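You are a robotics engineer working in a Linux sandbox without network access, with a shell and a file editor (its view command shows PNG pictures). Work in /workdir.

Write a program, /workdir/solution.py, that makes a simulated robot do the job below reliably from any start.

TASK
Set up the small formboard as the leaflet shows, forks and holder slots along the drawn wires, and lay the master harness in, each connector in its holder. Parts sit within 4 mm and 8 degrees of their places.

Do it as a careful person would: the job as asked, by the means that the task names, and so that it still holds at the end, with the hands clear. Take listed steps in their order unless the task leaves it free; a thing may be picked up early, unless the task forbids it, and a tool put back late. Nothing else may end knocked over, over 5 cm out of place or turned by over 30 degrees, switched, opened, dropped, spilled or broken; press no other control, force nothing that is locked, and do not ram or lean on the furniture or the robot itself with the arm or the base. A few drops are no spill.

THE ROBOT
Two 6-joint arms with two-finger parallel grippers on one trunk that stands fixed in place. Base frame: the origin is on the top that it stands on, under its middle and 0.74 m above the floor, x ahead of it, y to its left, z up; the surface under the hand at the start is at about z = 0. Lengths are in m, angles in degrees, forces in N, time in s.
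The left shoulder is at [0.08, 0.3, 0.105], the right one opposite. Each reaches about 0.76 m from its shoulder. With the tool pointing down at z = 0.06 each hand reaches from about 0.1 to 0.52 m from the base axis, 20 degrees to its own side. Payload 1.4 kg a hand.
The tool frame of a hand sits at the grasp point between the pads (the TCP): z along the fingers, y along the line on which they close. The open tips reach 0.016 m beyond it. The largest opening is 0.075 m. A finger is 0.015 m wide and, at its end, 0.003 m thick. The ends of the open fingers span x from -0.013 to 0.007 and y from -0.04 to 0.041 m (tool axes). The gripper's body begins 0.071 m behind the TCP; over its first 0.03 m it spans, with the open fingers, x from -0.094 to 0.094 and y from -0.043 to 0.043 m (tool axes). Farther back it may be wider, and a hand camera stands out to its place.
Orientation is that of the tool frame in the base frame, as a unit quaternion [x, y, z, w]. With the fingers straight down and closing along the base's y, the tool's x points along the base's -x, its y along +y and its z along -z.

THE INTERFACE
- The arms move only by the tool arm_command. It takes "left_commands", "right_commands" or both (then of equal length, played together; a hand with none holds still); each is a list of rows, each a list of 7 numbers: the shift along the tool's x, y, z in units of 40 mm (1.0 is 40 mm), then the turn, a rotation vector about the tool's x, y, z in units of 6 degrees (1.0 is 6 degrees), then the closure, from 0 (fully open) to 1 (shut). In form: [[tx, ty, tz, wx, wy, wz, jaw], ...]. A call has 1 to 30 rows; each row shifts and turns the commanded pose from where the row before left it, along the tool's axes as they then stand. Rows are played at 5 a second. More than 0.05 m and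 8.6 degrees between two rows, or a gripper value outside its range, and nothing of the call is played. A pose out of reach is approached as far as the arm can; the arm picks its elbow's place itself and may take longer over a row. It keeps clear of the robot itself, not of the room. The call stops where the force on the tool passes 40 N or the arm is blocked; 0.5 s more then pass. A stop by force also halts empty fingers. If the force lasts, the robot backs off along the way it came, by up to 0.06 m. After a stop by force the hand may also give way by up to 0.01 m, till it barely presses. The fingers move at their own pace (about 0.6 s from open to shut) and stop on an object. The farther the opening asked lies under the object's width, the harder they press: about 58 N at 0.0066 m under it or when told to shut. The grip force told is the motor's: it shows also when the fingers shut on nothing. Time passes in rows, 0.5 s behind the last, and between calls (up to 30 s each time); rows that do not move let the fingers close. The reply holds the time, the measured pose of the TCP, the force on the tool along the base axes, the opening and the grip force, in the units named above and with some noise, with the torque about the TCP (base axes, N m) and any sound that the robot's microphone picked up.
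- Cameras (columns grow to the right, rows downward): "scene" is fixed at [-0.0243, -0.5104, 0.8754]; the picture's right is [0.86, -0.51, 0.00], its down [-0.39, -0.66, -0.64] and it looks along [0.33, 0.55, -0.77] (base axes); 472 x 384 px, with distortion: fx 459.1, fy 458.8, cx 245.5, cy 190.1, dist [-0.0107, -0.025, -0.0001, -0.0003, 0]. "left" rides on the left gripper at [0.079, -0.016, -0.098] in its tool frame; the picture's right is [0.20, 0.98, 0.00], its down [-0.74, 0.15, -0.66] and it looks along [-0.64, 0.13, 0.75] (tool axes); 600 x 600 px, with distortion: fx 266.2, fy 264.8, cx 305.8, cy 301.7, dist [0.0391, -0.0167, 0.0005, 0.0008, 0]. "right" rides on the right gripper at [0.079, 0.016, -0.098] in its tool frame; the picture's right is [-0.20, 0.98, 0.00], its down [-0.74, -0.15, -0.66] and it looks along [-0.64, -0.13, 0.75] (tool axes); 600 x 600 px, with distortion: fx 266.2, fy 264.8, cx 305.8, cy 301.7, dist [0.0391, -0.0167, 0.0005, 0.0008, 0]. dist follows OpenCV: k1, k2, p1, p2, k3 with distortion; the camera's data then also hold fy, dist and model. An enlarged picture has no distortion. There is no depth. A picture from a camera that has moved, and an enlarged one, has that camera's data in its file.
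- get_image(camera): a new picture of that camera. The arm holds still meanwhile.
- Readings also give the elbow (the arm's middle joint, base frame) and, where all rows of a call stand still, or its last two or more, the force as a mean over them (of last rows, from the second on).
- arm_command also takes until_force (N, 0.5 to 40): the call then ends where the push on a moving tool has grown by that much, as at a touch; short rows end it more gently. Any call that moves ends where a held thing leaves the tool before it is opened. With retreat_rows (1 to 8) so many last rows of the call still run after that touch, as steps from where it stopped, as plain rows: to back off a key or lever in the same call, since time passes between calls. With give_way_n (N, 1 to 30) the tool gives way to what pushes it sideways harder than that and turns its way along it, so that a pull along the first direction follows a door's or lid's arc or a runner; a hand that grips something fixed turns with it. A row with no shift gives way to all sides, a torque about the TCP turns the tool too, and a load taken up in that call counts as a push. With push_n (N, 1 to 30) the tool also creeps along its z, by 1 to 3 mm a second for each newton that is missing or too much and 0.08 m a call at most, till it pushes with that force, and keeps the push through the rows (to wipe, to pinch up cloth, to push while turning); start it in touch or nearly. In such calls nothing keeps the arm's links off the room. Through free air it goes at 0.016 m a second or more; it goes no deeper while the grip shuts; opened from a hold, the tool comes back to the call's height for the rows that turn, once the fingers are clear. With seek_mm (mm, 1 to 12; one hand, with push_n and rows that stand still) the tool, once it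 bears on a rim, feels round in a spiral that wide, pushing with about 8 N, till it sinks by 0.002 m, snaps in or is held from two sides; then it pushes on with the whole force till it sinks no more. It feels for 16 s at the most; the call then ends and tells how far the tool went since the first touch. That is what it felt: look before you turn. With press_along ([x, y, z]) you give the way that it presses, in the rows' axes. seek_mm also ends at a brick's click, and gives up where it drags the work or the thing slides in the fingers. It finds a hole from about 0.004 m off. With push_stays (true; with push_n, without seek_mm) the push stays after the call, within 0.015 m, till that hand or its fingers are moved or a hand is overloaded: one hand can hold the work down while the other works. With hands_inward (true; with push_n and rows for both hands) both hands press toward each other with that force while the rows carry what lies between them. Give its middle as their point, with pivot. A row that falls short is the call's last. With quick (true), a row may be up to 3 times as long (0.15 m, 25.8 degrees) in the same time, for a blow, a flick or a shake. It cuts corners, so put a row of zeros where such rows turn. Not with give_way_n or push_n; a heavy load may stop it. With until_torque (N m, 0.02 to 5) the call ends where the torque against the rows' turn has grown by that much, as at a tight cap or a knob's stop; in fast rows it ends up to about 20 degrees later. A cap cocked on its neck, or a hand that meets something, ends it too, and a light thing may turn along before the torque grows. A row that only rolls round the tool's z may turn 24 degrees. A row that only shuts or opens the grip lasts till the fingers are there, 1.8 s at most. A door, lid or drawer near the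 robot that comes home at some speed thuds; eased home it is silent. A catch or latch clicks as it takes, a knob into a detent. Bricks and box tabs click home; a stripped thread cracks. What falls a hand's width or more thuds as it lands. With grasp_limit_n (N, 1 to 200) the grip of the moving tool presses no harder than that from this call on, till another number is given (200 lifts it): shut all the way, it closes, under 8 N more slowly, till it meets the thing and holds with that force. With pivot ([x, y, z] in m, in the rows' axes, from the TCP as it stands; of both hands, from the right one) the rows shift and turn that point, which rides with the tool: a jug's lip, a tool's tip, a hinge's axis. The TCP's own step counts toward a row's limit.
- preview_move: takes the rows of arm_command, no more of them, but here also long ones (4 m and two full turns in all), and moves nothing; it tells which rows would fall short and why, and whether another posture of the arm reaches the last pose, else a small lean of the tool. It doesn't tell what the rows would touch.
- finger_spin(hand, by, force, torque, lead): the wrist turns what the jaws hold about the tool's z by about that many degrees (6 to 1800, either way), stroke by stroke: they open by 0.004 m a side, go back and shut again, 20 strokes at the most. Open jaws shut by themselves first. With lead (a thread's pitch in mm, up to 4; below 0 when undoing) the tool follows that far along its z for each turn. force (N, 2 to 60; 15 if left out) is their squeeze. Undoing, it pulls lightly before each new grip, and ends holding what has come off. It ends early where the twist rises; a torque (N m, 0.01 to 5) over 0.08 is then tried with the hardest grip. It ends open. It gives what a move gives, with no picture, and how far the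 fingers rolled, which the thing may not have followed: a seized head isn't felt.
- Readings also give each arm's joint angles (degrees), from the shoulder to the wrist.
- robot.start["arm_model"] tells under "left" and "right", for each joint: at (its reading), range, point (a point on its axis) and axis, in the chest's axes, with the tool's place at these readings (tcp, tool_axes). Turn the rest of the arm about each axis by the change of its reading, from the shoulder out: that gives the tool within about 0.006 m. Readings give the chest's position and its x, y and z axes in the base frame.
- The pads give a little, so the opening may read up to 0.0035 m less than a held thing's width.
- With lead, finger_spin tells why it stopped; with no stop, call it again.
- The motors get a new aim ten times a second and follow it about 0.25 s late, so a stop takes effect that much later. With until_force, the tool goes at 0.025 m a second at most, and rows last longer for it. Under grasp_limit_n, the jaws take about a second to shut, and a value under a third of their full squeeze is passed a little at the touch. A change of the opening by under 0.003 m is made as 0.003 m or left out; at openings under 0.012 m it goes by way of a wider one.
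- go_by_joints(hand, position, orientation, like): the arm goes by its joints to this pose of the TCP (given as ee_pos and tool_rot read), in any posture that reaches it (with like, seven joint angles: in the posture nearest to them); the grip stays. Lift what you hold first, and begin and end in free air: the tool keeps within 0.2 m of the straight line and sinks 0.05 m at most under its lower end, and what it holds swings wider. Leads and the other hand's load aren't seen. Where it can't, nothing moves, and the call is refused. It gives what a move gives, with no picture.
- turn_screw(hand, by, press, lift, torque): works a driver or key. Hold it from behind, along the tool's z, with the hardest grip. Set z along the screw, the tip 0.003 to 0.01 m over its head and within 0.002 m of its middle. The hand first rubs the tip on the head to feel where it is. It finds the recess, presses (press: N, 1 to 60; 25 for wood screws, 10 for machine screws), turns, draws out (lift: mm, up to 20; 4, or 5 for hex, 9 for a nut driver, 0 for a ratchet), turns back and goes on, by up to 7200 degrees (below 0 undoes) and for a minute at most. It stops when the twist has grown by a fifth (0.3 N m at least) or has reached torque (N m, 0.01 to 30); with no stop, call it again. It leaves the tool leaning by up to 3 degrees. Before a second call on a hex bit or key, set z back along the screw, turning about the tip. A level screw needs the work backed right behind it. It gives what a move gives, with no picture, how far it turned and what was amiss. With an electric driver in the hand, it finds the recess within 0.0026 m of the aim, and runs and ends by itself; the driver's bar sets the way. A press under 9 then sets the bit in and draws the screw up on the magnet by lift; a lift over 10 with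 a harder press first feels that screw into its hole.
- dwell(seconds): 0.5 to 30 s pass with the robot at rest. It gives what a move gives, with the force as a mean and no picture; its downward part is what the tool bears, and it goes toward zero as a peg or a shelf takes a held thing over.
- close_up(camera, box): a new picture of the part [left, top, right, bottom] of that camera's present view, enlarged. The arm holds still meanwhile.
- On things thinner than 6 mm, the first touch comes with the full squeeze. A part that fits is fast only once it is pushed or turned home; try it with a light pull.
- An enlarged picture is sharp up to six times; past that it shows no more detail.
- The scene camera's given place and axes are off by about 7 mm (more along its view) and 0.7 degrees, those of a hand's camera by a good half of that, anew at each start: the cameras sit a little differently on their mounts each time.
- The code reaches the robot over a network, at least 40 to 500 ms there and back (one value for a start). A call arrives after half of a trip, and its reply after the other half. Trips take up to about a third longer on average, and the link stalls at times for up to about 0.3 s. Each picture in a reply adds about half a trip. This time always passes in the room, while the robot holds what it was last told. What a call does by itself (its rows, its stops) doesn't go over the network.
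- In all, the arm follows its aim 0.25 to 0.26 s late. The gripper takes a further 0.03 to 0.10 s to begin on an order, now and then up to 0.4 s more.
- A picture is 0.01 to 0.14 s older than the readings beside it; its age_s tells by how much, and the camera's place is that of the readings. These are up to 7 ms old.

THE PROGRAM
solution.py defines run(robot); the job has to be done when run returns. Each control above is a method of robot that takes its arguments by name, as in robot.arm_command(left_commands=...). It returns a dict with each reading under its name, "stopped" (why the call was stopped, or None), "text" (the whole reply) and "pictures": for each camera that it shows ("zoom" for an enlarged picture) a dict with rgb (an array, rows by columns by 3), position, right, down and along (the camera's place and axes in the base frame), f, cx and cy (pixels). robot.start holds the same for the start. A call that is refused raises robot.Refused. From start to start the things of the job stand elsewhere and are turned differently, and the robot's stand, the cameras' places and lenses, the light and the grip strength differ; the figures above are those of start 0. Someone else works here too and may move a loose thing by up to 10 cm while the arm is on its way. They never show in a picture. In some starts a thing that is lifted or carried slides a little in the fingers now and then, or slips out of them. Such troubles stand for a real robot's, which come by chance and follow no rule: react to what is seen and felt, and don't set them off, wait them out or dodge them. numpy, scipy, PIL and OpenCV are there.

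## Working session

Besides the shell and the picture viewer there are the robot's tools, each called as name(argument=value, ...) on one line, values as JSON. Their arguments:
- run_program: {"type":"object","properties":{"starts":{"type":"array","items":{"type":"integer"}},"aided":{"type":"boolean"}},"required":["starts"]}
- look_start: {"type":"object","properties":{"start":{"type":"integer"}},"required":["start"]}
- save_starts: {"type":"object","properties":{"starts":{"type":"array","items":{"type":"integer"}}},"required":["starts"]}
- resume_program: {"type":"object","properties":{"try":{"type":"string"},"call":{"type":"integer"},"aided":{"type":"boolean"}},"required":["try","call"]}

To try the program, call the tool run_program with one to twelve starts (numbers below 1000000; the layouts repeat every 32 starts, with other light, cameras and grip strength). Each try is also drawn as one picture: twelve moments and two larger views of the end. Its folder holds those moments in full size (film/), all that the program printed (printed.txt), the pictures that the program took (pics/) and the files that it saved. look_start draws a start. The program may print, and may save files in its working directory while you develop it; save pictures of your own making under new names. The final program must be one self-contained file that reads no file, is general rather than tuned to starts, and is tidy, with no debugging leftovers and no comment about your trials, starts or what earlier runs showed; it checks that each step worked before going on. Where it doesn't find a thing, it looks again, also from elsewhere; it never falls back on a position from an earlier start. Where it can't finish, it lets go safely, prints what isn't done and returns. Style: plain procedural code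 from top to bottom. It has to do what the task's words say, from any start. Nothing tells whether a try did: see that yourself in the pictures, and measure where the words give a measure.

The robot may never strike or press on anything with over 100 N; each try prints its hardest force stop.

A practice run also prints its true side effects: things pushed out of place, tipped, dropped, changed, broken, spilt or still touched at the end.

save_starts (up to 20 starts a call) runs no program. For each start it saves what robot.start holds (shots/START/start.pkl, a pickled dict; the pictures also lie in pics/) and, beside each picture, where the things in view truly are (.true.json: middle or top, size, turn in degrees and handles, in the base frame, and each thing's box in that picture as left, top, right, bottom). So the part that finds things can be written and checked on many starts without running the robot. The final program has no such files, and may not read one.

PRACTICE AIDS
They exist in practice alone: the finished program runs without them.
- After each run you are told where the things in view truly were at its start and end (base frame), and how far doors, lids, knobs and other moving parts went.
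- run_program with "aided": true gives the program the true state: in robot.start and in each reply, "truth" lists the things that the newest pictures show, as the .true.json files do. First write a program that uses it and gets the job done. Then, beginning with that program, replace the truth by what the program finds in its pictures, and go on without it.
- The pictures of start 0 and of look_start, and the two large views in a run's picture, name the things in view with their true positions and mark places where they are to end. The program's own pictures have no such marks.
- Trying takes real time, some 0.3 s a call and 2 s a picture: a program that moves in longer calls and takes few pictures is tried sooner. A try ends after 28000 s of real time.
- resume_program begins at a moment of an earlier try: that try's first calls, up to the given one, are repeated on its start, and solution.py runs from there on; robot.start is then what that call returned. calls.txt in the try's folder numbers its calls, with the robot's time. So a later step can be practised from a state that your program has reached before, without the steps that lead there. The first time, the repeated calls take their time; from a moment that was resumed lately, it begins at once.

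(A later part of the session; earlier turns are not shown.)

```bash
cd /workdir; cut -c1-260 runs/024_start113/log.txt | head -220
```

```text
[109 239s] harness [0.79] [280.0, 575.0, 8.6, 0.0, 0.1, -11.9] 570.5
[202 542s] SEARCH ['fork'] None
[265 663s] fork [ 0.128 -0.096  0.014] t0 l w23 tool 10>10 -> board [-115    0] 0 c0.4
[268 686s]     fit 0.78 | 0.78 268 391 [0.1, -0.2, -0.5, 0.1, 0.1, -0.1]
[268 686s]   gap 0.008 16.2
[271 690s]     fit 0.77 | 0.77 262 410 [0.6, -0.5, -0.3, -0.0, 0.1, -0.1]
[271 690s]   above 338 0.77 0.8
[273 693s]   down off [-0.3  0.3 -0.8] ang 0.1 F [0.0, 2.3, -0.5] w 0.0391 
[274 694s]   shut off [-0.3  0.3 -0.7] ang 0.1 F [0.1, 0.4, 1.0] w 0.0221 
[276 698s]   lifted off [ 0.3 -0.8  0.6] ang 0.2 F [-0.4, 0.3, -0.3] w 0.0221 
[277 698s]     fit 0.78 0.78 0.48 0.78 0.78 0.78 | 0.78 255 227 [0.1, 0.2, 0.2, 0.0, 0.1, -0.1]
[277 698s]     in hand: across 0.1 along -0.5 
[277 698s]   fork [ 0.128 -0.096  0.014] t0 l w23 tool 10>10 -> board [-115    0] 0 c0.0
[280 705s]     plate 0.91 564 [0.4, 0.2, 0.4, 0.1, -0.1, -0.1]
[281 705s]     fit 0.60 0.30 0.25 0.60 0.60 0.60 | 0.6 198 171 [0.0, 0.1, 0.1, 0.0, -0.1, -0.0]
[281 705s]     in hand: across 0.1 along -0.2 
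[285 711s]   entry off [0.5 0.5 0.2] ang 0.2 F [-1.3, -0.6, -0.1] w 0.0221 
[286 714s]   lowered off [-0.1 -0.6 -0.1] ang 0.2 F [1.2, 0.0, 0.9] w 0.0221 
[287 716s]   pressed [0. 0. 0.] {} off [-0.3 -0.5 -1.2] ang 0.2 F [1.2, -0.6, 10.4] w 0.0221 
[288 717s]   eased off [0.2 0.5 0.9] ang 0.3 F [0.5, -0.3, -0.2] w 0.0221 
[289 718s]   opened 0.008 off [-0.2  0.1  0.7] ang 0.3 F [0.9, 0.4, -1.0] w 0.0391 
[292 722s]     plate 0.92 897 [-0.3, 0.1, 0.5, 0.1, -0.1, 0.1]
[293 722s]     fit 0.67 0.67 0.60 0.28 0.27 0.25 | 0.67 218 143 [0.1, -0.1, -0.2, 0.1, 0.1, 0.1]
[293 722s]     seated within 0.3
[293 722s] fork [ 0.251 -0.25   0.014] t0 r w23 tool 30>30 -> board [112   0] 0 c0.6
[296 739s]     fit 0.77 | 0.77 242 450 [-0.8, -0.5, 0.3, 0.1, 0.1, 0.6]
[296 739s]   gap 0.008 15.6
[301 746s]     fit 0.73 | 0.73 260 439 [0.4, -0.1, 0.1, 0.1, -0.0, -0.3]
[301 746s]   above 357 0.73 0.4
[303 749s]   down off [-0.5 -0.4  0.2] ang 0.4 F [-0.6, 0.3, 1.0] w 0.0391 
[304 750s]   shut off [-0.4 -0.2 -0.4] ang 0.2 F [-0.1, -0.2, -0.6] w 0.0223 
[306 754s]   lifted off [-0.9 -1.2 -0.9] ang 0.2 F [-0.6, 1.0, -1.4] w 0.0223 
[307 754s]     fit 0.64 0.31 0.26 0.61 0.33 0.36 | 0.64 237 204 [0.5, 0.5, 1.0, 0.3, -0.2, 0.1]
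[307 754s]     in hand: across 1.3 along -1.0 
[307 754s]   fork [ 0.25  -0.249  0.015] t0 r w23 tool 30>30 -> board [112   0] 0 c0.1
[310 760s]     plate 0.85 557 [-1.2, -1.0, -0.8, -0.1, 0.0, 0.2]
[311 760s]     fit 0.69 0.32 0.27 0.70 0.70 0.69 | 0.69 259 156 [0.4, 0.1, 0.3, 0.1, 0.1, -0.0]
[311 760s]     in hand: across 0.1 along -0.5 
[313 764s]   entry off [ 0.5  0.3 -0.4] ang 0.1 F [-1.6, -1.3, 0.0] w 0.0223 
[314 766s]   lowered off [ 0.4 -0.5 -0.1] ang 0.2 F [0.8, 0.9, 3.6] w 0.0223 
[315 768s]   pressed [0. 0. 0.] {} off [ 0.2 -0.7 -0.6] ang 0.6 F [0.2, -0.4, 8.9] w 0.0223 
[316 769s]   eased off [ 0.1 -0.2  0.5] ang 0.1 F [-3.1, -2.2, 0.9] w 0.0221 
[317 771s]   opened 0.008 off [ 0.7 -0.3 -1.7] ang 0.5 F [-1.8, -0.9, -1.0] w 0.0391 
[320 774s]     plate 0.86 822 [0.5, 0.9, 0.2, -0.1, 0.1, -0.1]
[321 774s]     fit 0.71 0.71 0.39 0.37 0.33 0.32 | 0.71 203 182 [-0.0, 0.1, -0.3, 0.2, -0.1, -0.3]
[321 774s]     seated within 0.4
[321 774s] fork [0.198 0.168 0.014] t0 l w23 tool 0>0 -> board [-35   0] 0 c0.3
[324 788s]     fit 0.80 | 0.8 268 379 [0.6, 0.4, 0.0, -0.0, 0.1, -0.4]
[324 788s]   gap 0.008 7.7
[330 796s]     fit 0.80 | 0.8 275 368 [-0.4, -0.1, 0.1, -0.0, 0.0, -0.0]
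[330 796s]   above 343 0.8 0.4
[332 799s]   down off [-0.2  0.2 -0.3] ang 0.4 F [-0.5, 0.8, -0.2] w 0.0391 
[333 800s]   shut off [-0.3  0.2 -0.3] ang 0.2 F [-0.3, -0.1, 0.1] w 0.0221 
[335 804s]   lifted off [ 0.2 -0.2 -0.9] ang 0.2 F [0.7, -0.1, -1.0] w 0.0221 
[336 804s]     fit 0.68 0.25 0.17 0.67 0.68 0.67 | 0.68 231 202 [-0.9, 0.2, -0.1, 0.2, 0.2, 0.1]
[336 804s]     in hand: across 0.5 along 0.7 
[336 804s]   fork [0.198 0.168 0.014] t0 l w23 tool 0>0 -> board [-35   0] 180 c0.0
[339 810s]     plate 0.95 597 [-0.1, -0.1, 0.1, -0.2, -0.0, -0.0]
[340 810s]     fit 0.63 0.62 0.23 0.62 0.63 0.62 | 0.63 218 190 [-0.3, -0.0, -0.4, 0.0, -0.1, 0.0]
[340 810s]     in hand: across 0.1 along 0.5 
[344 815s]   entry off [0.2 0.1 0.3] ang 0.1 F [-0.6, 0.2, -0.2] w 0.0221 
[345 818s]   lowered off [-0.   1.  -0.3] ang 0.2 F [0.1, -1.5, 3.4] w 0.0221 
[346 820s]   pressed [0. 0. 0.] {} off [-0.4  1.1 -0.8] ang 0.3 F [0.2, -2.1, 12.6] w 0.0221 
[347 821s]   eased off [ 0.2 -0.1  0.8] ang 0.2 F [-0.9, -0.6, 1.6] w 0.0221 
[348 822s]   opened 0.008 off [-0.4 -0.2  0.6] ang 0.3 F [0.6, -0.6, -0.4] w 0.0391 
[351 826s]     plate 0.95 777 [-0.1, 0.1, 0.3, -0.2, -0.0, -0.0]
[352 826s]     fit 0.75 0.74 0.73 0.27 0.31 0.31 | 0.75 240 106 [0.1, 0.1, -0.2, 0.0, -0.0, -0.2]
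[352 826s]     seated within 0.3
[352 826s] fork [ 0.401 -0.239  0.014] t0 r w23 tool 40>40 -> board [30  0] 180 c0.7
[355 840s]     fit 0.77 | 0.77 266 481 [0.7, -0.1, 0.2, -0.2, 0.1, 0.1]
[355 840s]   gap 0.008 13.5
[359 845s]     fit 0.76 | 0.76 285 425 [-0.4, -0.2, 0.0, -0.0, -0.2, -0.1]
[359 845s]   above 377 0.76 0.4
[361 848s]   down off [-0.5  0.3 -0.5] ang 0.1 F [-0.2, -0.2, 0.1] w 0.0391 
[362 850s]   shut off [-0.  -0.1 -0.3] ang 0.3 F [-1.6, 0.3, 0.0] w 0.0223 
[364 853s]   lifted off [-0.1  1.7 -0.2] ang 0.5 F [-1.0, 0.7, -0.5] w 0.0223 
[365 853s]     fit 0.63 0.63 0.29 0.63 0.63 0.63 | 0.63 223 217 [-0.7, -0.4, 0.2, -0.2, 0.2, 0.0]
[365 853s]     in hand: across 1.1 along -0.9 
[365 853s]   fork [ 0.401 -0.238  0.014] t0 r w23 tool 40>40 -> board [30  0] 180 c0.0
[368 860s]     plate 0.91 551 [1.5, 1.1, -0.7, 0.1, -0.0, 0.2]
[369 860s]     fit 0.57 0.56 0.28 0.56 0.56 0.57 | 0.57 202 109 [-0.4, -0.1, 0.2, -0.0, -0.2, -0.1]
[369 860s]     in hand: across 0.1 along -0.5 
[373 866s]   entry off [ 0.1 -0.1 -0.1] ang 0.1 F [0.4, -0.2, -0.6] w 0.0221 
[374 868s]   lowered off [ 0.1 -0.4  0.2] ang 0.1 F [-1.3, -1.3, -0.1] w 0.0221 
[375 870s]   pressed [0. 0. 0.] {} off [-0.8  0.1 -0.9] ang 0.5 F [-0.8, -0.8, 8.8] w 0.0221 
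[376 871s]   eased off [0.5 0.2 0.6] ang 0.2 F [-4.0, -4.3, 3.0] w 0.0221 
[377 873s]   opened 0.008 off [ 0.6  0.3 -2.7] ang 0.3 F [-1.2, -2.1, 0.0] w 0.0391 
[380 876s]     plate 0.92 654 [0.2, -1.4, 0.4, 0.1, -0.1, -0.0]
[381 876s]     fit 0.66 0.65 0.36 0.34 0.32 0.32 | 0.66 179 225 [0.1, -0.1, -0.5, -0.0, 0.2, -0.3]
[381 876s]     seated within 0.6
[381 876s] fork [0.48  0.066 0.014] t0 l w23 tool 30>30 -> board [-70  38] -90 c0.6
[384 890s]     fit 0.80 | 0.8 273 434 [-0.2, 0.4, -0.5, 0.1, 0.1, -0.1]
[384 890s]   gap 0.008 7.5
[389 896s]     fit 0.76 | 0.76 272 418 [-0.6, 0.1, -0.1, -0.0, 0.1, 0.0]
[389 896s]   above 356 0.76 0.6
[390 898s]   down off [0.5 0.3 0.4] ang 0.2 F [0.4, -1.2, 0.8] w 0.0391 
[391 900s]   shut off [ 0.1 -0.1 -0.6] ang 0.3 F [-0.9, 0.3, -0.4] w 0.0223 
[393 903s]   lifted off [0.2 1.3 0.3] ang 0.5 F [0.6, -1.0, -1.0] w 0.0223 
[394 903s]     fit 0.57 0.55 0.34 0.55 0.57 0.55 | 0.57 201 305 [-1.5, 0.3, 0.2, 0.2, 0.2, -0.0]
[394 903s]     in hand: across 0.5 along 1.2 
[394 903s]   fork [0.48  0.066 0.014] t0 l w23 tool 30>30 -> board [-70  38] -90 c0.0
[397 910s]     plate 0.94 442 [-0.9, -0.6, 0.5, 0.1, 0.2, 0.2]
[398 910s]     fit 0.62 0.60 0.22 0.60 0.32 0.59 | 0.62 217 230 [-0.1, 0.1, -0.1, 0.2, -0.1, -0.1]
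[398 910s]     in hand: across 0.1 along 0.1 
[402 916s]   entry off [-1.3 -0.1 -0.1] ang 0.4 F [1.0, -0.6, 0.0] w 0.0223 
[403 919s]   lowered off [ 0.6  0.3 -0.5] ang 0.5 F [0.5, -0.7, 1.5] w 0.0223 
[404 921s]   pressed [0. 0. 0.] {} off [ 0.1  0.1 -1.4] ang 0.4 F [-3.5, -0.5, 13.6] w 0.0221 
[405 922s]   eased off [ 0.7 -0.   0.9] ang 0.2 F [0.8, 0.7, 0.9] w 0.0221 
[406 923s]   opened 0.008 off [ 0.7 -0.1  0.9] ang 0.2 F [-0.4, -0.3, -0.8] w 0.0391 
[409 927s]     plate 0.92 554 [-0.9, 0.6, 0.6, 0.1, 0.2, -0.1]
[410 927s]     fit 0.65 0.64 0.36 0.33 0.28 0.30 | 0.65 206 207 [-0.2, -0.2, -0.4, -0.3, -0.0, 0.3]
[410 927s]     seated within 0.6
[410 927s] fork [ 0.055 -0.165  0.014] t0 l w5 tool 30>30 -> board [108  70] 180 c3.8
[412 938s]     fit 0.79 | 0.79 271 440 [-5.4, -0.1, -0.6, -0.0, -0.1, 0.2]
[412 938s]   gap 0.0035 5.2
[418 945s]     fit 0.81 | 0.81 288 471 [-0.3, 0.2, -0.1, 0.0, 0.0, -0.0]
[418 945s]   above 356 0.81 0.4
[421 949s]   down off [-0.3 -0.2 -0.5] ang 0.2 F [0.4, -2.0, 0.5] w 0.0118 
[422 951s]   shut off [ 0.3 -0.6  0.5] ang 0.1 F [-1.2, 2.3, -0.4] w 0.004 
[424 954s]   lifted off [0.2 0.9 0.9] ang 0.2 F [0.1, 3.1, -1.5] w 0.004 
[425 954s]     fit 0.73 0.73 0.31 0.73 0.73 0.73 | 0.73 223 351 [-1.4, -0.2, 0.7, -0.1, 0.2, -0.1]
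[425 954s]     in hand: across 0.9 along 0.4 
[425 954s]   fork [ 0.05  -0.167  0.014] t0 l w5 tool 30>30 -> board [108  70] 180 c0.0
[428 961s]     plate 0.96 322 [-1.9, 0.8, 0.1, 0.0, -0.1, -0.1]
[429 961s]     fit 0.63 0.62 0.16 0.62 0.64 0.62 | 0.63 193 322 [-0.5, -0.1, -0.3, 0.0, -0.2, -0.0]
[429 961s]     in hand: across 0.1 along 0.6 
[433 967s]   entry off [-0.9  0.  -0. ] ang 0.3 F [0.4, -0.2, 0.1] w 0.004 
[434 970s]   lowered off [ 0.1  0.2 -0.5] ang 0.6 F [0.8, 0.1, 2.9] w 0.004 
[435 972s]   pressed [0. 0. 0.] {} off [-0.6 -0.1 -1.6] ang 0.4 F [1.7, 3.3, 13.1] w 0.004 
[436 972s]   eased off [0.8 0.1 1.3] ang 0.0 F [-1.6, 1.1, 0.0] w 0.004 
[437 974s]   opened 0.0035 off [0.9 0.1 0.2] ang 0.1 F [-1.5, 0.9, 0.1] w 0.012 
[440 978s]     plate 0.92 409 [0.2, -0.1, 0.1, -0.0, -0.1, 0.1]
[441 978s]     fit 0.59 0.59 0.29 0.24 0.21 0.19 | 0.59 185 175 [-0.1, -0.0, -0.2, 0.0, 0.1, 0.4]
[441 978s]     seated within 0.3
[441 978s] fork [ 0.671 -0.06   0.014] t0 r w19 tool 60>60 -> block [-112   58] -90 c10.3
[444 992s]     fit 0.73 | 0.73 283 667 [-0.4, -0.7, -0.6, -0.1, -0.2, 0.0]
[444 992s]   gap 0.008 6.6
[450 999s]     fit 0.48 | 0.48 109 431 [0.6, 0.9, -0.2, -0.0, 0.1, -4.6]
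[450 999s]   above 229 0.48 1.1
[454 1005s]   down off [ 0.9 -0.5  2. ] ang 0.2 F [-0.4, -0.4, 0.1] w 0.0351 
[455 1006s]   shut off [0.6 0.3 1.7] ang 0.2 F [0.2, -0.8, 0.1] w 0.0132 
[457 1010s]   lifted off [ 1.4 -0.1  1.1] ang 0.4 F [2.8, 1.5, -0.9] w 0.013 
[458 1010s]     fit 0.72 0.73 0.73 0.71 0.72 0.73 | 0.72 178 346 [0.6, 0.9, -2.5, 0.5, -0.4, -16.9]
[458 1010s]     in hand: across 1.4 along 0.5 
[458 1010s]   fork [ 0.67  -0.061  0.014] t0 r w15 tool 59>60 -> block [-112   58] -90 c3.2
[461 1023s]     plate 0.85 486 [-1.0, -1.3, -1.3, -0.3, 0.1, -0.0]
[462 1023s]     fit 0.73 0.73 0.39 0.49 0.70 0.71 | 0.73 180 341 [0.0, 0.2, -0.2, -0.7, 0.1, -0.1]
[462 1023s]     in hand: across 0.2 along 0.5 
[465 1027s]   entry off [0.1 0.1 0.1] ang 0.4 F [-0.6, -0.2, -0.3] w 0.013 
[466 1030s]   lowered off [0.7 0.1 0.5] ang 0.5 F [-2.2, -0.8, 3.0] w 0.013 
[467 1032s]   pressed [0. 0. 0.] {} off [ 1.2 -0.6 -0.2] ang 1.0 F [-8.9, -2.3, 11.9] w 0.013 
[468 1033s]   eased off [0.4 0.8 0.8] ang 0.3 F [-1.4, -0.3, 0.6] w 0.013 
[469 1035s]   opened 0.008 off [-0.5  1.2  1. ] ang 0.6 F [0.5, -0.5, -0.6] w 0.0311 
[472 1039s]     plate 0.9 566 [-1.8, -2.5, -1.5, -0.5, 0.1, 0.1]
[473 1039s]     fit 0.65 0.72 0.43 0.39 0.41 0.37 | 0.65 135 503 [0.1, -0.1, 0.0, 0.5, -0.2, 1.5]
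[473 1039s]     seated within 0.6
[473 1039s] fork [ 0.252 -0.073  0.021] t0 l w23 tool 10>10 -> board [-55 -70] 0 c0.4
[476 1050s]     fit 0.81 | 0.81 214 378 [0.3, 0.4, -0.5, 0.2, 0.1, 2.2]
[476 1050s]   gap 0.008 11.3
[482 1057s]     fit 0.81 | 0.81 231 399 [-0.4, -0.3, -0.3, -0.1, 0.1, -0.2]
[482 1057s]   above 285 0.81 0.6
[483 1059s]   down off [-0.1 -0.2  0.5] ang 0.3 F [0.2, 0.2, 1.1] w 0.0391 
[484 1060s]   shut off [ 0.7 -0.1  0.4] ang 0.3 F [-0.7, 2.0, 0.4] w 0.0221 
[486 1064s]   lifted off [ 0.4 -1.1  0.2] ang 0.4 F [-2.1, 1.9, -0.8] w 0.0221 
[487 1064s]     fit 0.72 0.72 0.72 0.72 0.72 0.72 | 0.72 235 243 [0.2, -0.3, -0.6, 0.0, -0.2, -0.1]
[487 1064s]     in hand: across 0.8 along 0.1 
[487 1064s]   fork [ 0.253 -0.073  0.021] t0 l w23 tool 10>10 -> board [-55 -70] 0 c0.0
[490 1070s]     plate 0.96 492 [1.0, 0.0, 0.4, 0.1, -0.1, -0.1]
[491 1070s]     fit 0.59 0.59 0.22 0.58 0.19 0.59 | 0.59 194 186 [0.1, -0.0, -0.1, 0.0, 0.0, -0.0]
[491 1070s]     in hand: across 0.1 along 0.2 
[494 1075s]   entry off [-0.3  0.4  0. ] ang 0.1 F [-0.5, 0.0, -1.7] w 0.0221 
[495 1078s]   lowered off [ 0.   0.4 -0.3] ang 0.2 F [-0.7, 0.3, 4.7] w 0.0221 
[496 1079s]   pressed [0. 0. 0.] {} off [-0.2  0.2 -0.5] ang 0.2 F [1.1, 1.8, 10.0] w 0.0221 
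[497 1080s]   eased off [0.9 0.2 0.8] ang 0.2 F [-1.0, 0.5, -0.7] w 0.0221 
[498 1082s]   opened 0.008 off [0.8 0.2 0.8] ang 0.2 F [-0.5, 0.2, 0.2] w 0.0391 
[501 1085s]     plate 0.94 593 [-0.1, 0.3, 0.6, 0.2, -0.1, 0.1]
[502 1085s]     fit 0.66 0.66 0.55 0.28 0.28 0.28 | 0.66 215 133 [0.0, -0.0, -0.3, 0.1, 0.1, -0.0]
[502 1085s]     seated within 0.3
[502 1085s] post [ 0.267 -0.322  0.014] t0 r w15 tool 40>40 -> board [74 56] 90 c0.6
[505 1099s]     fit 0.89 | 0.89 133 327 [1.4, 0.4, 0.2, -0.2, -0.1, 0.4]
[505 1099s]   gap 0.008 27.1
[510 1105s]     fit 0.84 | 0.84 133 279 [-0.3, -0.2, 0.3, 0.1, -0.2, 0.2]
[510 1105s]   above 157 0.84 0.5
[512 1108s]   down off [ 0.  -0.1 -0.4] ang 0.1 F [-0.5, 0.3, 0.6] w 0.0309 
[513 1110s]   shut off [ 0.3 -0.5 -0.5] ang 0.1 F [0.8, 0.5, -0.7] w 0.0134 
[515 1114s]   lifted off [-1.  -1.  -0.4] ang 0.4 F [-0.1, 1.1, -1.3] w 0.0134 
[516 1114s]     fit 0.73 0.72 0.47 0.36 0.24 0.30 | 0.73 84 220 [-0.5, -0.2, 1.1, 0.0, -0.0, -0.6]
[516 1114s]     in hand: across 1.2 along -1.4 
[516 1114s]   post [ 0.268 -0.321  0.015] t0 r w15 tool 40>40 -> board [74 56] 90 c0.0
[519 1122s]     plate 0.95 441 [0.6, -0.3, -0.5, -0.0, 0.2, -0.1]
[520 1122s]     fit 0.74 0.74 0.47 0.75 0.72 0.46 | 0.74 87 258 [-1.0, -0.2, 0.5, 0.1, -0.3, 0.2]
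[520 1122s]     in hand: across 0.0 along -1.3 
[523 1126s]   entry off [ 0.   0.  -0.6] ang 0.3 F [1.0, 2.4, -0.4] w 0.0137 
[524 1129s]   lowered off [-0.4  0.9  0.7] ang 0.5 F [0.8, 0.1, 0.0] w 0.0137 
[525 1131s]   pressed [0. 0. 0.] {} off [ 0.6  0.  -1.7] ang 0.9 F [-1.1, 0.2, 9.1] w 0.0137 
[526 1132s]   eased off [0.4 0.2 0.5] ang 0.1 F [-3.4, -4.0, 2.6] w 0.0137 
[527 1133s]   opened 0.0055 off [-0.1  0.1 -2.3] ang 0.2 F [-0.8, -1.0, -0.7] w 0.0256 
[530 1137s]     plate 0.94 502 [-1.3, 1.1, -0.0, 0.0, 0.2, 0.2]
[531 1137s]     fit 0.85 0.85 0.43 0.39 0.35 0.30 | 0.85 80 234 [0.1, 0.1, -0.3, 0.0, -0.0, 0.1]
[531 1137s]     seated within 0.3
[531 1137s] post [ 0.337 -0.276  0.014] t0 r w15 tool 40>40 -> board [-14 -56] 90 c0.6
[533 1144s]     fit 0.92 | 0.92 146 337 [-0.1, 0.8, 0.2, -0.0, -0.2, -0.4]
[533 1144s]   gap 0.008 27.1
[539 1151s]     fit 0.92 | 0.92 146 339 [-0.0, -0.2, 0.2, -0.1, 0.1, 0.0]
[539 1151s]   above 158 0.92 0.3
[542 1156s]   down off [-0.2  0.4 -0.3] ang 0.2 F [1.5, 0.7, 0.2] w 0.0311 
[543 1157s]   shut off [ 0.   0.3 -0.1] ang 0.3 F [-0.1, -0.2, 0.6] w 0.0137 
[545 1160s]   lifted off [-0.2 -2.1  0.3] ang 0.3 F [0.3, 0.7, -0.7] w 0.0137 
[546 1160s]     fit 0.71 0.71 0.72 0.73 0.59 0.71 | 0.71 89 255 [0.1, 0.3, 0.4, -0.5, 0.4, -0.2]
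[546 1160s]     in hand: across 1.3 along -0.0 
[546 1160s]   post [ 0.337 -0.275  0.015] t0 r w15 tool 41>41 -> board [-14 -56] 90 c0.0
[549 1168s]     plate 0.88 492 [0.8, 0.2, -0.1, 0.0, 0.2, -0.1]
[550 1168s]     fit 0.67 0.68 0.66 0.67 0.66 0.67 | 0.67 87 255 [-0.7, -0.6, 0.5, 0.4, -0.4, -0.5]
[550 1168s]     in hand: across 0.0 along -1.2 
[554 1174s]   entry off [0.8 0.8 0.2] ang 0.2 F [0.0, 0.5, -1.8] w 0.0137 
[555 1178s]   lowered off [-0.7  0.4  0.8] ang 0.4 F [-0.2, -0.2, -1.4] w 0.0139 
[556 1179s]   pressed [0. 0. 0.] {} off [-0.4 -0.3 -1.5] ang 0.9 F [-1.6, -1.7, 7.9] w 0.0137 
[557 1180s]   eased off [0.3 0.2 0.2] ang 0.0 F [-2.4, -5.2, 3.9] w 0.0137 
[558 1182s]   opened 0.008 off [ 0.3  0.1 -4. ] ang 0.3 F [0.0, 1.4, -0.4] w 0.0307 
[561 1185s]     plate 0.93 611 [-1.3, 0.5, 0.2, 0.0, 0.1, 0.1]
```

```bash
cd /workdir/dev; cat src/01_head.py src/02_arm.py
```

```text
"""Set up the formboard as its leaflet shows and lay the master harness in.

Both arms first calibrate themselves on the drawing of the board. The hand cameras then find every
part by fitting its shape to the edges in the pictures. A planner picks grasps that clear everything
nearby, by way of a free hole where a part has to be stood up or passed to the other hand. Each part
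is measured again in the fingers before it is put in, and looked at afterwards.

Lengths are in metres and angles in radians; tables of sizes are in millimetres. A pose is a 4 x 4
matrix, and a twist is a shift followed by a rotation vector.
"""
import itertools
from types import SimpleNamespace as Record

import cv2
import numpy as np
from scipy.ndimage import map_coordinates
from scipy.spatial import ConvexHull
from scipy.spatial.transform import Rotation

MM = 0.001
DEG = np.pi / 180
X, Y, Z = 0, 1, 2
UP = np.array([0.0, 0.0, 1.0])


# ---------------------------------------------------------------- poses

def shift(x=0.0, y=0.0, z=0.0):
    x, y, z = np.broadcast_arrays(x, y, z)
    pose = np.tile(np.eye(4), x.shape + (1, 1))
    pose[..., 0, 3], pose[..., 1, 3], pose[..., 2, 3] = x, y, z
    return pose


def turn(axis, angle):
    i, j = (axis + 1) % 3, (axis + 2) % 3
    pose = np.tile(np.eye(4), np.shape(angle) + (1, 1))
    pose[..., i, i] = pose[..., j, j] = np.cos(angle)
    pose[..., j, i] = np.sin(angle)
    pose[..., i, j] = -np.sin(angle)
    return pose


def inverse(pose):
    result = np.array(pose, float)
    result[..., :3, :3] = np.swapaxes(pose[..., :3, :3], -1, -2)
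    result[..., :3, 3] = -np.einsum("...ji,...j->...i", pose[..., :3, :3], pose[..., :3, 3])
    return result


def from_twist(twist):
    twist = np.array(twist, float)
    pose = shift(twist[..., 0], twist[..., 1], twist[..., 2])
    turns = Rotation.from_rotvec(twist[..., 3:].reshape(-1, 3)).as_matrix()
    pose[..., :3, :3] = turns.reshape(twist.shape[:-1] + (3, 3))
    return pose


def to_twist(pose):
    turns = Rotation.from_matrix(pose[..., :3, :3].reshape(-1, 3, 3)).as_rotvec()
    return np.concatenate([pose[..., :3, 3], turns.reshape(pose.shape[:-2] + (3,))], -1)


def twist_map(pose):
    """The matrix that takes a small twist from the axes of this pose to the outer axes."""
    rotation = pose[:3, :3]
    return np.block([[rotation, np.cross(pose[:3, 3], rotation.T).T], [np.zeros((3, 3)), rotation]])


def carry(pose, points):
    return np.asarray(points) @ np.swapaxes(pose[..., :3, :3], -1, -2) + pose[..., None, :3, 3]


def carry_point(pose, point):
    return pose[..., :3, :3] @ np.asarray(point, float) + pose[..., :3, 3]


def length(vectors):
    return np.linalg.norm(vectors, axis=-1)


def unit(vectors):
    return vectors / np.maximum(length(vectors), 1e-12)[..., None]


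def pose_gap(first, second):
    """The distance and the angle between two poses."""
    twist = to_twist(inverse(first) @ second)
    return length(twist[..., :3]), length(twist[..., 3:])


def heading(pose):
    return np.arctan2(pose[..., 1, 0], pose[..., 0, 0])


def spread(distance, angle):
    """The covariance of a pose that is uncertain by this distance and this angle."""
    return np.diag(np.concatenate([np.ones(3) * distance, np.ones(3) * angle]) ** 2)


def in_axes_of(pose, covariance):
    """A covariance that is given along the outer axes, in the axes of this pose."""
    turned = np.kron(np.eye(2), pose[:3, :3])
    return turned.T @ covariance @ turned


def grid(*axes):
    return np.stack(np.meshgrid(*axes, indexing="ij"), -1).reshape(-1, len(axes)).T


def points_along(start, end, step):
    count = max(1, int(round(length(np.subtract(end, start)) / step)))
    return start + np.outer((np.arange(count) + 0.5) / count, np.subtract(end, start))


# ---------------------------------------------------------------- the arms

SIDES = ("left", "right")
ARM_BASE = {"left": shift(0.06, 0.3, 0.105), "right": shift(0.06, -0.3, 0.105)}
SHOULDER, UPPER_ARM, FOREARM, WRIST, ELBOW_BEND = 0.02, 0.264, 0.2523, 0.0741, 13.76 * DEG
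HAND = shift(0.0439, 0, 0.166)
JOINTS_LOW = np.array([-140, -84, 28, -85, -72, -114]) * DEG
JOINTS_HIGH = np.array([140, 114, 168, 85, 72, 114]) * DEG
ROOM_WEIGHTS, LEAST_ROOM = np.array([1, 1, 0.35, 1, 1, 1]), -2 * DEG
FULL_OPENING = 0.075
PARKED = {"left": np.array([20, -35, 110, 80, 0, 0]) * DEG, "right": np.array([-20, -35, 110, 80, 0, 0]) * DEG}

# What calibration finds for an arm: joint offsets, twists of its base and its camera, and sag.
OFFSETS, BASE_TWIST, CAMERA_TWIST, SAG = slice(0, 6), slice(6, 12), slice(12, 18), slice(18, 22)
ERROR_SIZES = np.array([3 * DEG] * 6 + [0.03, 0.03, 0.01] + [1.2 * DEG, 1.2 * DEG, 3 * DEG]
                       + [5 * MM] * 3 + [0.5 * DEG] * 3 + [0.1 * DEG, 0.2 * DEG, 0.6 * DEG, 0.8 * DEG])
NO_ERRORS = np.zeros(len(ERROR_SIZES))


def joint_errors(joints, errors):
    """How far the joints truly lie from their readings: an offset, and sag under gravity."""
    upper, fore, tool = np.moveaxis(np.cumsum(joints[..., 1:4], -1), -1, 0)
    wrist = 8.8 * np.sin(tool) * (WRIST + 0.06 * np.cos(joints[..., 4]))
    elbow = wrist + 17.7 * FOREARM * np.sin(fore - ELBOW_BEND)
    shoulder = elbow + 28.4 * UPPER_ARM * np.sin(upper)
    swing = 0.53 * np.sin(joints[..., 4]) * np.cos(tool)
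    sag = errors[..., SAG] * np.stack([shoulder, elbow, wrist, swing], -1)
    return errors[..., OFFSETS] + np.pad(sag, [(0, 0)] * (sag.ndim - 1) + [(1, 1)])


def link_poses(side, joints, errors):
    """The poses of the upper arm, the forearm, the wrist and the tool."""
    q = np.moveaxis(joints + joint_errors(joints, errors), -1, 0)
    base = ARM_BASE[side] @ from_twist(errors[..., BASE_TWIST])
    upper = base @ turn(Z, q[0]) @ shift(SHOULDER) @ turn(Y, q[1])
    fore = upper @ shift(z=UPPER_ARM) @ turn(Y, q[2] - ELBOW_BEND)
    wrist = fore @ shift(z=FOREARM) @ turn(Y, q[3] + ELBOW_BEND)
    return upper, fore, wrist, wrist @ shift(z=WRIST) @ turn(X, q[4]) @ turn(Z, q[5]) @ HAND


def tool_pose(side, joints, errors):
    return link_poses(side, joints, errors)[-1]


def solve_joints(side, tool, errors):
    """The joint readings that bring the tool to this pose; where it is too far, they stretch the arm toward it."""
    hand = inverse(ARM_BASE[side] @ from_twist(errors[BASE_TWIST])) @ tool @ inverse(HAND)
    x, y, z = np.moveaxis(hand[..., :3, 3], -1, 0)
    yaw = np.arctan2(y, x)
    local = turn(Z, -yaw) @ hand
    pitch = np.arctan2(local[..., 0, 2], local[..., 2, 2]) % (2 * np.pi)
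    out, up = np.hypot(x, y) - SHOULDER - WRIST * np.sin(pitch), z - WRIST * np.cos(pitch)
    cosine = (out ** 2 + up ** 2 - UPPER_ARM ** 2 - FOREARM ** 2) / (2 * UPPER_ARM * FOREARM)
    elbow = np.arccos(np.clip(cosine, -1, 1))
    upper = np.arctan2(out, up) - np.arctan2(FOREARM * np.sin(elbow), UPPER_ARM + FOREARM * np.cos(elbow))
    joints = np.stack([yaw, upper, elbow + ELBOW_BEND, pitch - upper - elbow - ELBOW_BEND,
                       np.arcsin(np.clip(-local[..., 1, 2], -1, 1)),
                       np.arctan2(local[..., 1, 0], local[..., 1, 1])], -1)
    return joints - joint_errors(joints - errors[OFFSETS], errors)


def joint_room(joints):
    """The angle left to the nearest end of a joint's range (the elbow's counts less); negative out of reach."""
    return np.minimum((joints - JOINTS_LOW) * ROOM_WEIGHTS, JOINTS_HIGH - joints).min(-1)


def within_reach(joints):
    """The nearest postures that the arm can take."""
    low, high = JOINTS_LOW + LEAST_ROOM / ROOM_WEIGHTS, JOINTS_HIGH - LEAST_ROOM
    bend = np.maximum(low[2] - joints[..., 2:3], 0)
    return np.clip(joints + bend * [0, -0.5, 1, -0.5, 0, 0], low, high)


def read_tool(reply, side):
    pose = shift(*reply[side + "_ee_pos"])
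    pose[:3, :3] = Rotation.from_quat(reply[side + "_tool_rot"]).as_matrix()
    return pose


def read_camera(picture):
    pose = shift(*picture["position"])
    axes = np.column_stack([picture["right"], picture["down"], picture["along"]])
    pose[:3, :3] = Rotation.from_matrix(axes).as_matrix()
    return pose


def new_arm(start, side):
    picture = start["pictures"][side]
    return Record(side=side, errors=NO_ERRORS.copy(), opening=start[side + "_width"], load=None,
                  mount=inverse(read_tool(start, side)) @ read_camera(picture),
                  joints=solve_joints(side, read_tool(start, side), NO_ERRORS),
                  lens=Record(f=picture["f"], centre=np.array([picture["cx"], picture["cy"]]),
                              size=picture["rgb"].shape[0]),
                  doubt=np.diag(ERROR_SIZES ** 2), gain=None, calibrated=False, setbacks=[])


def tool_of(arm, joints=None):
    return tool_pose(arm.side, arm.joints if joints is None else joints, arm.errors)


def mount_of(arm):
    return arm.mount @ from_twist(arm.errors[CAMERA_TWIST])


def joints_for(arm, tool):
    return solve_joints(arm.side, tool, arm.errors)
```

```bash
cd /workdir; cut -c1-260 runs/024_start113/log.txt | sed -n 220,370p
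```

```text
[561 1185s]     plate 0.93 611 [-1.3, 0.5, 0.2, 0.0, 0.1, 0.1]
[562 1185s]     fit 0.87 0.86 0.45 0.39 0.39 0.34 | 0.87 81 236 [0.1, -0.0, -0.3, 0.1, 0.0, 0.1]
[562 1185s]     seated within 0.4
[562 1185s] orange [0.129 0.031 0.014] t0 l w33 tool 10>10 -> board [160   0] 180 c0.5
[565 1197s]     fit 0.72 | 0.72 366 992 [-0.3, -0.5, -0.0, 0.1, 0.1, 0.1]
[565 1197s]   gap 0.008 23.1
[571 1204s]     fit 0.72 | 0.72 363 980 [-0.0, 0.2, -0.1, 0.1, -0.1, -0.0]
[571 1204s]   above 504 0.72 0.2
[574 1208s]   down off [ 0.  -0.1 -0.2] ang 0.4 F [0.4, 0.4, -0.7] w 0.0489 
[575 1210s]   shut off [ 0.  -0.3 -0.3] ang 0.3 F [-0.3, 0.6, 0.1] w 0.0321 
[577 1213s]   lifted off [ 0.8 -0.3  1.8] ang 0.3 F [-0.3, 1.2, -1.4] w 0.0321 
[578 1213s]     fit 0.64 0.64 0.21 0.64 0.64 0.63 | 0.64 317 837 [0.5, 0.2, 0.2, 0.0, -0.1, 0.1]
[578 1213s]     cocked 0.64 0.63 [0.0, -0.0, 0.0, -0.1, -0.0, 0.3]
[578 1213s]     in hand: across 0.5 along -0.3 
[578 1213s]   orange [0.13  0.031 0.014] t0 l w33 tool 10>10 -> board [160   0] 180 c0.0
[581 1220s]     plate 0.95 326 [-1.4, 1.4, -0.4, -0.1, -0.0, -0.1]
[582 1220s]     fit 0.67 0.56 0.30 0.67 0.67 0.66 | 0.67 332 618 [0.0, -0.0, 0.0, -0.0, -0.0, 0.2]
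[582 1220s]     cocked 0.67 0.67 [0.1, -0.0, 0.0, -0.1, -0.0, 0.2]
[582 1220s]     in hand: across 0.0 along -0.0 
[583 1222s]   entry off [ 0.1  0.  -0.2] ang 0.3 F [0.3, 1.6, 0.4] w 0.0321 
[584 1225s]   lowered off [ 0.1  0.3 -0.7] ang 0.6 F [1.6, -1.8, 6.0] w 0.0321 
[585 1227s]   pressed [0. 0. 0.] {} off [ 0.2  0.6 -1.2] ang 0.5 F [2.4, -1.4, 9.2] w 0.0321 
[586 1228s]   eased off [-0.  -0.3  0.8] ang 0.3 F [2.6, -1.6, 4.4] w 0.0321 
[587 1230s]   opened 0.008 off [ 0.2 -0.3  1. ] ang 0.3 F [0.1, -0.5, -0.9] w 0.0491 
[590 1233s]     plate 0.89 384 [-0.0, 0.0, 0.1, -0.1, -0.0, 0.1]
[591 1233s]     fit 0.73 0.73 0.37 0.36 0.34 0.28 | 0.73 373 246 [-0.0, 0.1, -0.1, 0.1, 0.1, -0.8]
[591 1233s]     seated within 0.4
[591 1233s] yellow [ 0.464 -0.026  0.013] t43 l w33 tool 43>0 -> board [-105  -70] 0 c0.4
[593 1238s]     fit 0.81 | 0.81 313 694 [-0.1, -3.2, -0.5, -0.6, 0.3, -0.1]
[593 1238s]   gap 0.008 8.7
[599 1245s]     fit 0.79 | 0.79 265 441 [0.3, -0.1, -0.0, 0.6, 0.4, 0.0]
[599 1245s]   above 336 0.79 0.3
[603 1251s]   down off [ 0.2 -0.9  1.1] ang 0.4 F [-2.0, 1.2, -0.3] w 0.0489 
[604 1252s]   shut off [ 0.3 -0.7  1.1] ang 0.3 F [1.2, -0.3, 1.0] w 0.0323 
[606 1256s]   lifted off [ 0.   1.7 -0.6] ang 0.2 F [-0.1, 0.0, -2.0] w 0.0323 
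[607 1256s]     fit 0.71 0.71 0.36 0.71 0.71 0.71 | 0.71 359 613 [-0.8, -0.1, -0.7, 0.2, -0.0, 0.0]
[607 1256s]     cocked 0.71 0.72 [-0.1, -0.0, 0.0, 0.2, -0.0, 0.0]
[607 1256s]     in hand: across 1.4 along -0.0 
[607 1256s]   yellow [ 0.461 -0.026  0.012] t43 l w33 tool 43>0 -> board [-105  -70] 0 c0.1
[610 1262s]     plate 0.97 360 [0.1, 0.6, 0.6, 0.1, 0.1, -0.2]
[611 1262s]     fit 0.73 0.73 0.35 0.72 0.73 0.72 | 0.73 366 291 [-0.1, -0.0, 0.1, 0.1, -0.0, 0.0]
[611 1262s]     cocked 0.73 0.72 [-0.0, 0.0, 0.0, 0.1, 0.0, 0.1]
[611 1262s]     in hand: across 0.1 along -0.1 
[612 1265s]   entry off [-0.7  0.1  0.1] ang 0.1 F [-0.1, 0.0, 0.0] w 0.0323 
[613 1268s]   lowered off [ 0.1  0.5 -0.6] ang 0.3 F [1.5, -0.5, 7.1] w 0.0323 
[614 1270s]   pressed [0. 0. 0.] {} off [-0.   0.6 -0.7] ang 0.3 F [1.2, -0.6, 10.4] w 0.0323 
[615 1271s]   eased off [0.6 0.4 1.3] ang 0.2 F [-1.1, -1.2, -1.0] w 0.0323 
[616 1272s]   opened 0.008 off [1.6 0.1 2.1] ang 0.3 F [0.7, 0.2, 0.2] w 0.0493 
[619 1275s]     plate 0.92 542 [-0.0, 0.1, 0.7, 0.1, -0.0, -0.1]
[620 1275s]     fit 0.71 0.70 0.46 0.37 0.37 0.30 | 0.71 352 50 [-0.1, -0.0, -0.2, -0.0, 0.1, -0.0]
[620 1275s]     seated within 0.2
[620 1275s] green [ 0.284 -0.03   0.013] t43 l w33 tool 43>0 -> board [-70  80] -90 c1.2
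[622 1281s]     fit 0.77 | 0.77 219 709 [-0.2, 1.2, -0.1, 0.0, -0.3, -0.1]
[622 1281s]   gap 0.008 8.9
[626 1286s]     fit 0.71 | 0.71 186 494 [-0.5, 0.0, -0.0, -0.2, -0.2, -0.0]
[626 1286s]   above 263 0.71 0.5
[630 1291s]   down off [-0.9  0.5 -0.2] ang 0.3 F [0.0, 0.2, -0.2] w 0.0489 
[631 1293s]   shut off [-1.2  0.8 -0.2] ang 0.2 F [-1.0, 0.2, 0.8] w 0.0325 
[633 1296s]   lifted off [ 0.   0.1 -0.4] ang 0.3 F [0.3, -0.3, -1.3] w 0.0325 
[634 1296s]     fit 0.62 0.25 0.27 0.62 0.34 0.49 | 0.62 314 498 [-1.9, -0.1, 0.3, -0.5, -0.4, -0.1]
[634 1296s]     cocked 0.62 0.71 [-0.2, -0.3, -0.0, -1.2, 0.2, 0.1]
[634 1296s]     in hand: across 1.7 along 0.8 
[634 1296s]   green [ 0.283 -0.03   0.013] t42 l w33 tool 43>2 -> board [-70  80] -90 c0.8
[637 1304s]     plate 0.98 336 [-0.1, 0.4, 0.0, 0.0, -0.1, -0.1]
[638 1304s]     fit 0.68 0.29 0.31 0.68 0.68 0.68 | 0.68 340 522 [-0.1, -0.1, -0.2, 0.0, -0.0, -0.0]
[638 1304s]     cocked 0.68 0.68 [-0.0, -0.0, -0.0, 0.0, 0.0, -0.0]
[638 1304s]     in hand: across 0.1 along 0.2 
[642 1310s]   entry off [ 0.4 -0.1 -0.1] ang 0.2 F [0.9, -0.7, -0.5] w 0.0325 
[643 1313s]   lowered off [-0.4  0.1  0.1] ang 0.3 F [0.9, -1.6, 0.9] w 0.0323 
[644 1315s]   pressed [0. 0. 0.] {} off [-0.4  0.6 -0.9] ang 0.4 F [1.7, -0.5, 8.5] w 0.0323 
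[645 1316s]   eased off [-0.   0.1  0.6] ang 0.0 F [2.8, -1.2, 4.6] w 0.0323 
[646 1318s]   opened 0.008 off [ 0.2 -0.1  1. ] ang 0.2 F [0.8, -1.4, 0.3] w 0.0493 
[649 1321s]     plate 0.91 477 [0.0, -0.7, 0.2, -0.0, -0.1, 0.1]
[650 1321s]     fit 0.77 0.77 0.38 0.40 0.39 0.31 | 0.77 383 189 [0.1, 0.0, -0.1, 0.2, -0.0, 0.0]
[650 1321s]     seated within 0.2
[650 1321s] red [ 0.596 -0.127  0.014] t0 r w37 tool 40>40 -> board [155  70] 180 c2.1
[653 1330s]     fit 0.73 | 0.73 347 1144 [0.4, 1.6, -0.3, 0.1, 0.1, -0.1]
[653 1330s]   gap 0.008 18.5
[659 1337s]     fit 0.00 | 0.0 0 -1129 [-0.3, -0.1, 0.0, -0.0, -0.0, -0.1]
[659 1337s]   above 496 0.0 0.3
[659 1337s]   blocked off [ 0.2 -0.4 20.8] ang 0.1 F [4.7, 0.8, 0.3] w 0.0529 
[659 1337s]   LOST red [ 0.594 -0.127  0.014]
[660 1339s]   lifted off [ 0.6 -0.  -0. ] ang 0.4 F [0.1, 0.3, 0.3] w 0.0529 
[660 1339s]   SETBACK not taken
[667 1359s] SEARCH ['red'] [ 0.59411389 -0.1273339   0.02647024]
[689 1416s] white [ 0.146 -0.244  0.014] t0 r w4 tool 0>0 -> block [-112  -58] 90 c12.6
[690 1427s]   SETBACK not taken
[690 1427s] white [ 0.146 -0.244  0.014] t0 r w49 tool 0>0 -> block [-112   58] -90 c13.9
[691 1436s]   SETBACK not taken
[691 1436s] white [ 0.146 -0.244  0.014] t0 r w4 tool 0>0 -> block [-112  -58] 90 c16.1
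[692 1440s]   SETBACK not taken
[692 1440s] white [ 0.146 -0.244  0.014] t0 r w4 tool 10>10 -> block [-112    0] 90 c16.8
[694 1444s]     fit 0.61 | 0.61 369 661 [1.1, -0.2, 0.3, 0.0, 0.1, -0.0]
[694 1444s]   gap 0.0035 12.3
[700 1461s]     fit 0.67 | 0.67 254 670 [-0.9, -1.0, 0.1, -0.4, 0.5, -0.1]
[700 1461s]   above 381 0.67 1.4
[702 1465s]   down off [-0.3  0.3 -0.1] ang 0.3 F [-0.2, 0.7, -0.5] w 0.0109 
[703 1466s]   shut off [-0.2  0.5 -0. ] ang 0.3 F [-0.6, 0.7, -0.7] w 0.0029 
[705 1470s]   lifted off [-1.1 -0.6  0.6] ang 0.5 F [-0.6, 0.4, -0.8] w 0.0029 
[706 1470s]     fit 0.69 0.69 0.25 0.69 0.69 0.69 | 0.69 252 507 [-1.3, -0.9, 0.1, -0.0, 0.8, -0.1]
[706 1470s]     cocked 0.69 0.69 [-0.1, -0.3, 0.0, -0.1, -0.0, -0.1]
[706 1470s]     in hand: across 0.9 along -0.3 
[706 1470s]   white [ 0.146 -0.243  0.015] t0 r w4 tool 10>11 -> block [-112    0] 90 c3.2
[709 1476s]     plate 0.9 409 [-1.4, 0.3, 0.1, 0.0, -0.2, 0.1]
[710 1476s]     fit 0.69 0.69 0.24 0.69 0.69 0.69 | 0.69 254 478 [-0.2, -0.2, 0.1, -0.0, -0.0, -0.1]
[710 1476s]     cocked 0.69 0.69 [-0.0, -0.1, 0.0, -0.1, -0.0, -0.1]
[710 1476s]     in hand: across 0.2 along -0.3 
[712 1479s]   entry off [-0.1  0.1  0.2] ang 0.3 F [1.3, 0.1, -0.6] w 0.0029 
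[713 1482s]   lowered off [-0.8  1.2 -0.4] ang 0.4 F [-0.6, -0.5, 5.3] w 0.0029 
[714 1484s]   pressed [0. 0. 0.] {} off [-1.1  1.3 -0.5] ang 0.5 F [1.0, 1.6, 10.2] w 0.0029 
[715 1485s]   eased off [0.5 0.1 0.6] ang 0.1 F [-1.0, -0.9, -0.5] w 0.0029 
[716 1486s]   opened 0.0035 off [0.6 0.3 0.3] ang 0.5 F [-0.3, -1.0, -0.5] w 0.0109 
[719 1490s]     plate 0.89 512 [-1.8, -0.0, 0.4, 0.1, -0.3, -0.0]
[720 1490s]     fit 0.68 0.68 0.59 0.26 0.23 0.22 | 0.68 289 842 [0.1, -0.3, -0.2, -0.2, 0.4, -0.1]
[720 1490s]     seated within 0.5
[720 1490s] white [ 0.253 -0.131  0.021] t0 l w33 tool 20>20 -> board [-160    0] 0 c0.5
[723 1501s]     fit 0.80 | 0.8 401 644 [-1.1, -0.5, -0.4, 0.0, -0.0, 0.1]
[723 1501s]   gap 0.008 7.7
[729 1508s]     fit 0.79 | 0.79 391 195 [0.3, -0.4, -0.1, 0.0, 0.1, 0.0]
[729 1508s]   above 496 0.79 0.6
[732 1512s]   down off [-0.3  0.1 -0.2] ang 0.3 F [0.4, -1.2, 0.2] w 0.0489 
[733 1514s]   shut off [-0.3 -0.2  0.2] ang 0.3 F [0.1, -1.2, 2.5] w 0.0321 
[735 1517s]   lifted off [-2.  -1.2  1.4] ang 0.4 F [-0.4, 0.3, -0.5] w 0.0321 
[736 1517s]     fit 0.69 0.69 0.24 0.41 0.68 0.69 | 0.69 353 -211 [0.1, -0.0, -0.9, 0.0, -0.1, -0.1]
[736 1517s]     cocked 0.69 0.69 [-0.0, 0.0, -0.1, 0.0, 0.0, -0.1]
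[736 1517s]     in hand: across 1.2 along 0.1 
[736 1517s]   white [ 0.254 -0.132  0.021] t0 l w33 tool 20>20 -> board [-160    0] 0 c0.0
[740 1529s]     plate 0.92 228 [-1.3, 0.6, 0.2, 0.2, -0.0, -0.0]
[741 1529s]     fit 0.64 0.33 0.21 0.64 0.64 0.64 | 0.64 330 599 [-0.1, -0.1, -0.1, -0.1, 0.0, -0.0]
[741 1529s]     cocked 0.64 0.64 [0.0, -0.1, 0.0, -0.2, -0.0, 0.2]
[741 1529s]     in hand: across 0.0 along 0.2 
[742 1532s]   entry off [-0.1 -0.2  0.3] ang 0.2 F [0.1, -0.1, 0.1] w 0.0321 
[743 1535s]   lowered off [ 0.1 -0.   0.2] ang 0.1 F [-1.5, -0.4, 3.6] w 0.0321 
[744 1537s]   pressed [0. 0. 0.] {} off [-0.2  0.3 -0.2] ang 0.2 F [1.3, -2.0, 11.4] w 0.0321 
[745 1538s]   eased off [0.3 0.1 1. ] ang 0.2 F [-1.4, -0.8, -1.1] w 0.0321 
[746 1539s]   opened 0.008 off [0.6 0.4 0.5] ang 0.1 F [-2.3, 0.0, -0.5] w 0.0491 
[749 1542s]     plate 0.91 269 [-0.2, 0.9, 0.5, 0.2, -0.0, -0.2]
[750 1542s]     fit 0.60 0.59 0.52 0.24 0.24 0.24 | 0.6 260 302 [-0.1, -0.1, -0.0, 0.0, 0.1, -0.3]
[750 1542s]     seated within 0.2
[750 1542s] STUCK
[750 1542s] SEARCH ['red', 'harness'] None
[809 1658s] harness [0.78] [280.3, 574.7, 9.1, 0.0, -0.2, -12.0] 569.8
[813 1680s] STUCK
[813 1680s] SEARCH ['red', 'harness'] None
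[871 1795s] harness [0.74] [280.6, 574.4, 9.3, -0.1, -0.2, -11.9] 569.8
[876 1826s] STUCK
[876 1826s] SEARCH ['red', 'harness'] None
[934 1935s] harness [0.77] [280.0, 574.4, 9.2, -0.2, -0.1, -11.9] 569.9
[938 1961s] STUCK
[938 1961s] SEARCH ['red', 'harness'] None
[996 2072s] harness [0.78] [280.0, 574.5, 8.8, -0.1, -0.0, -12.0] 569.8
```

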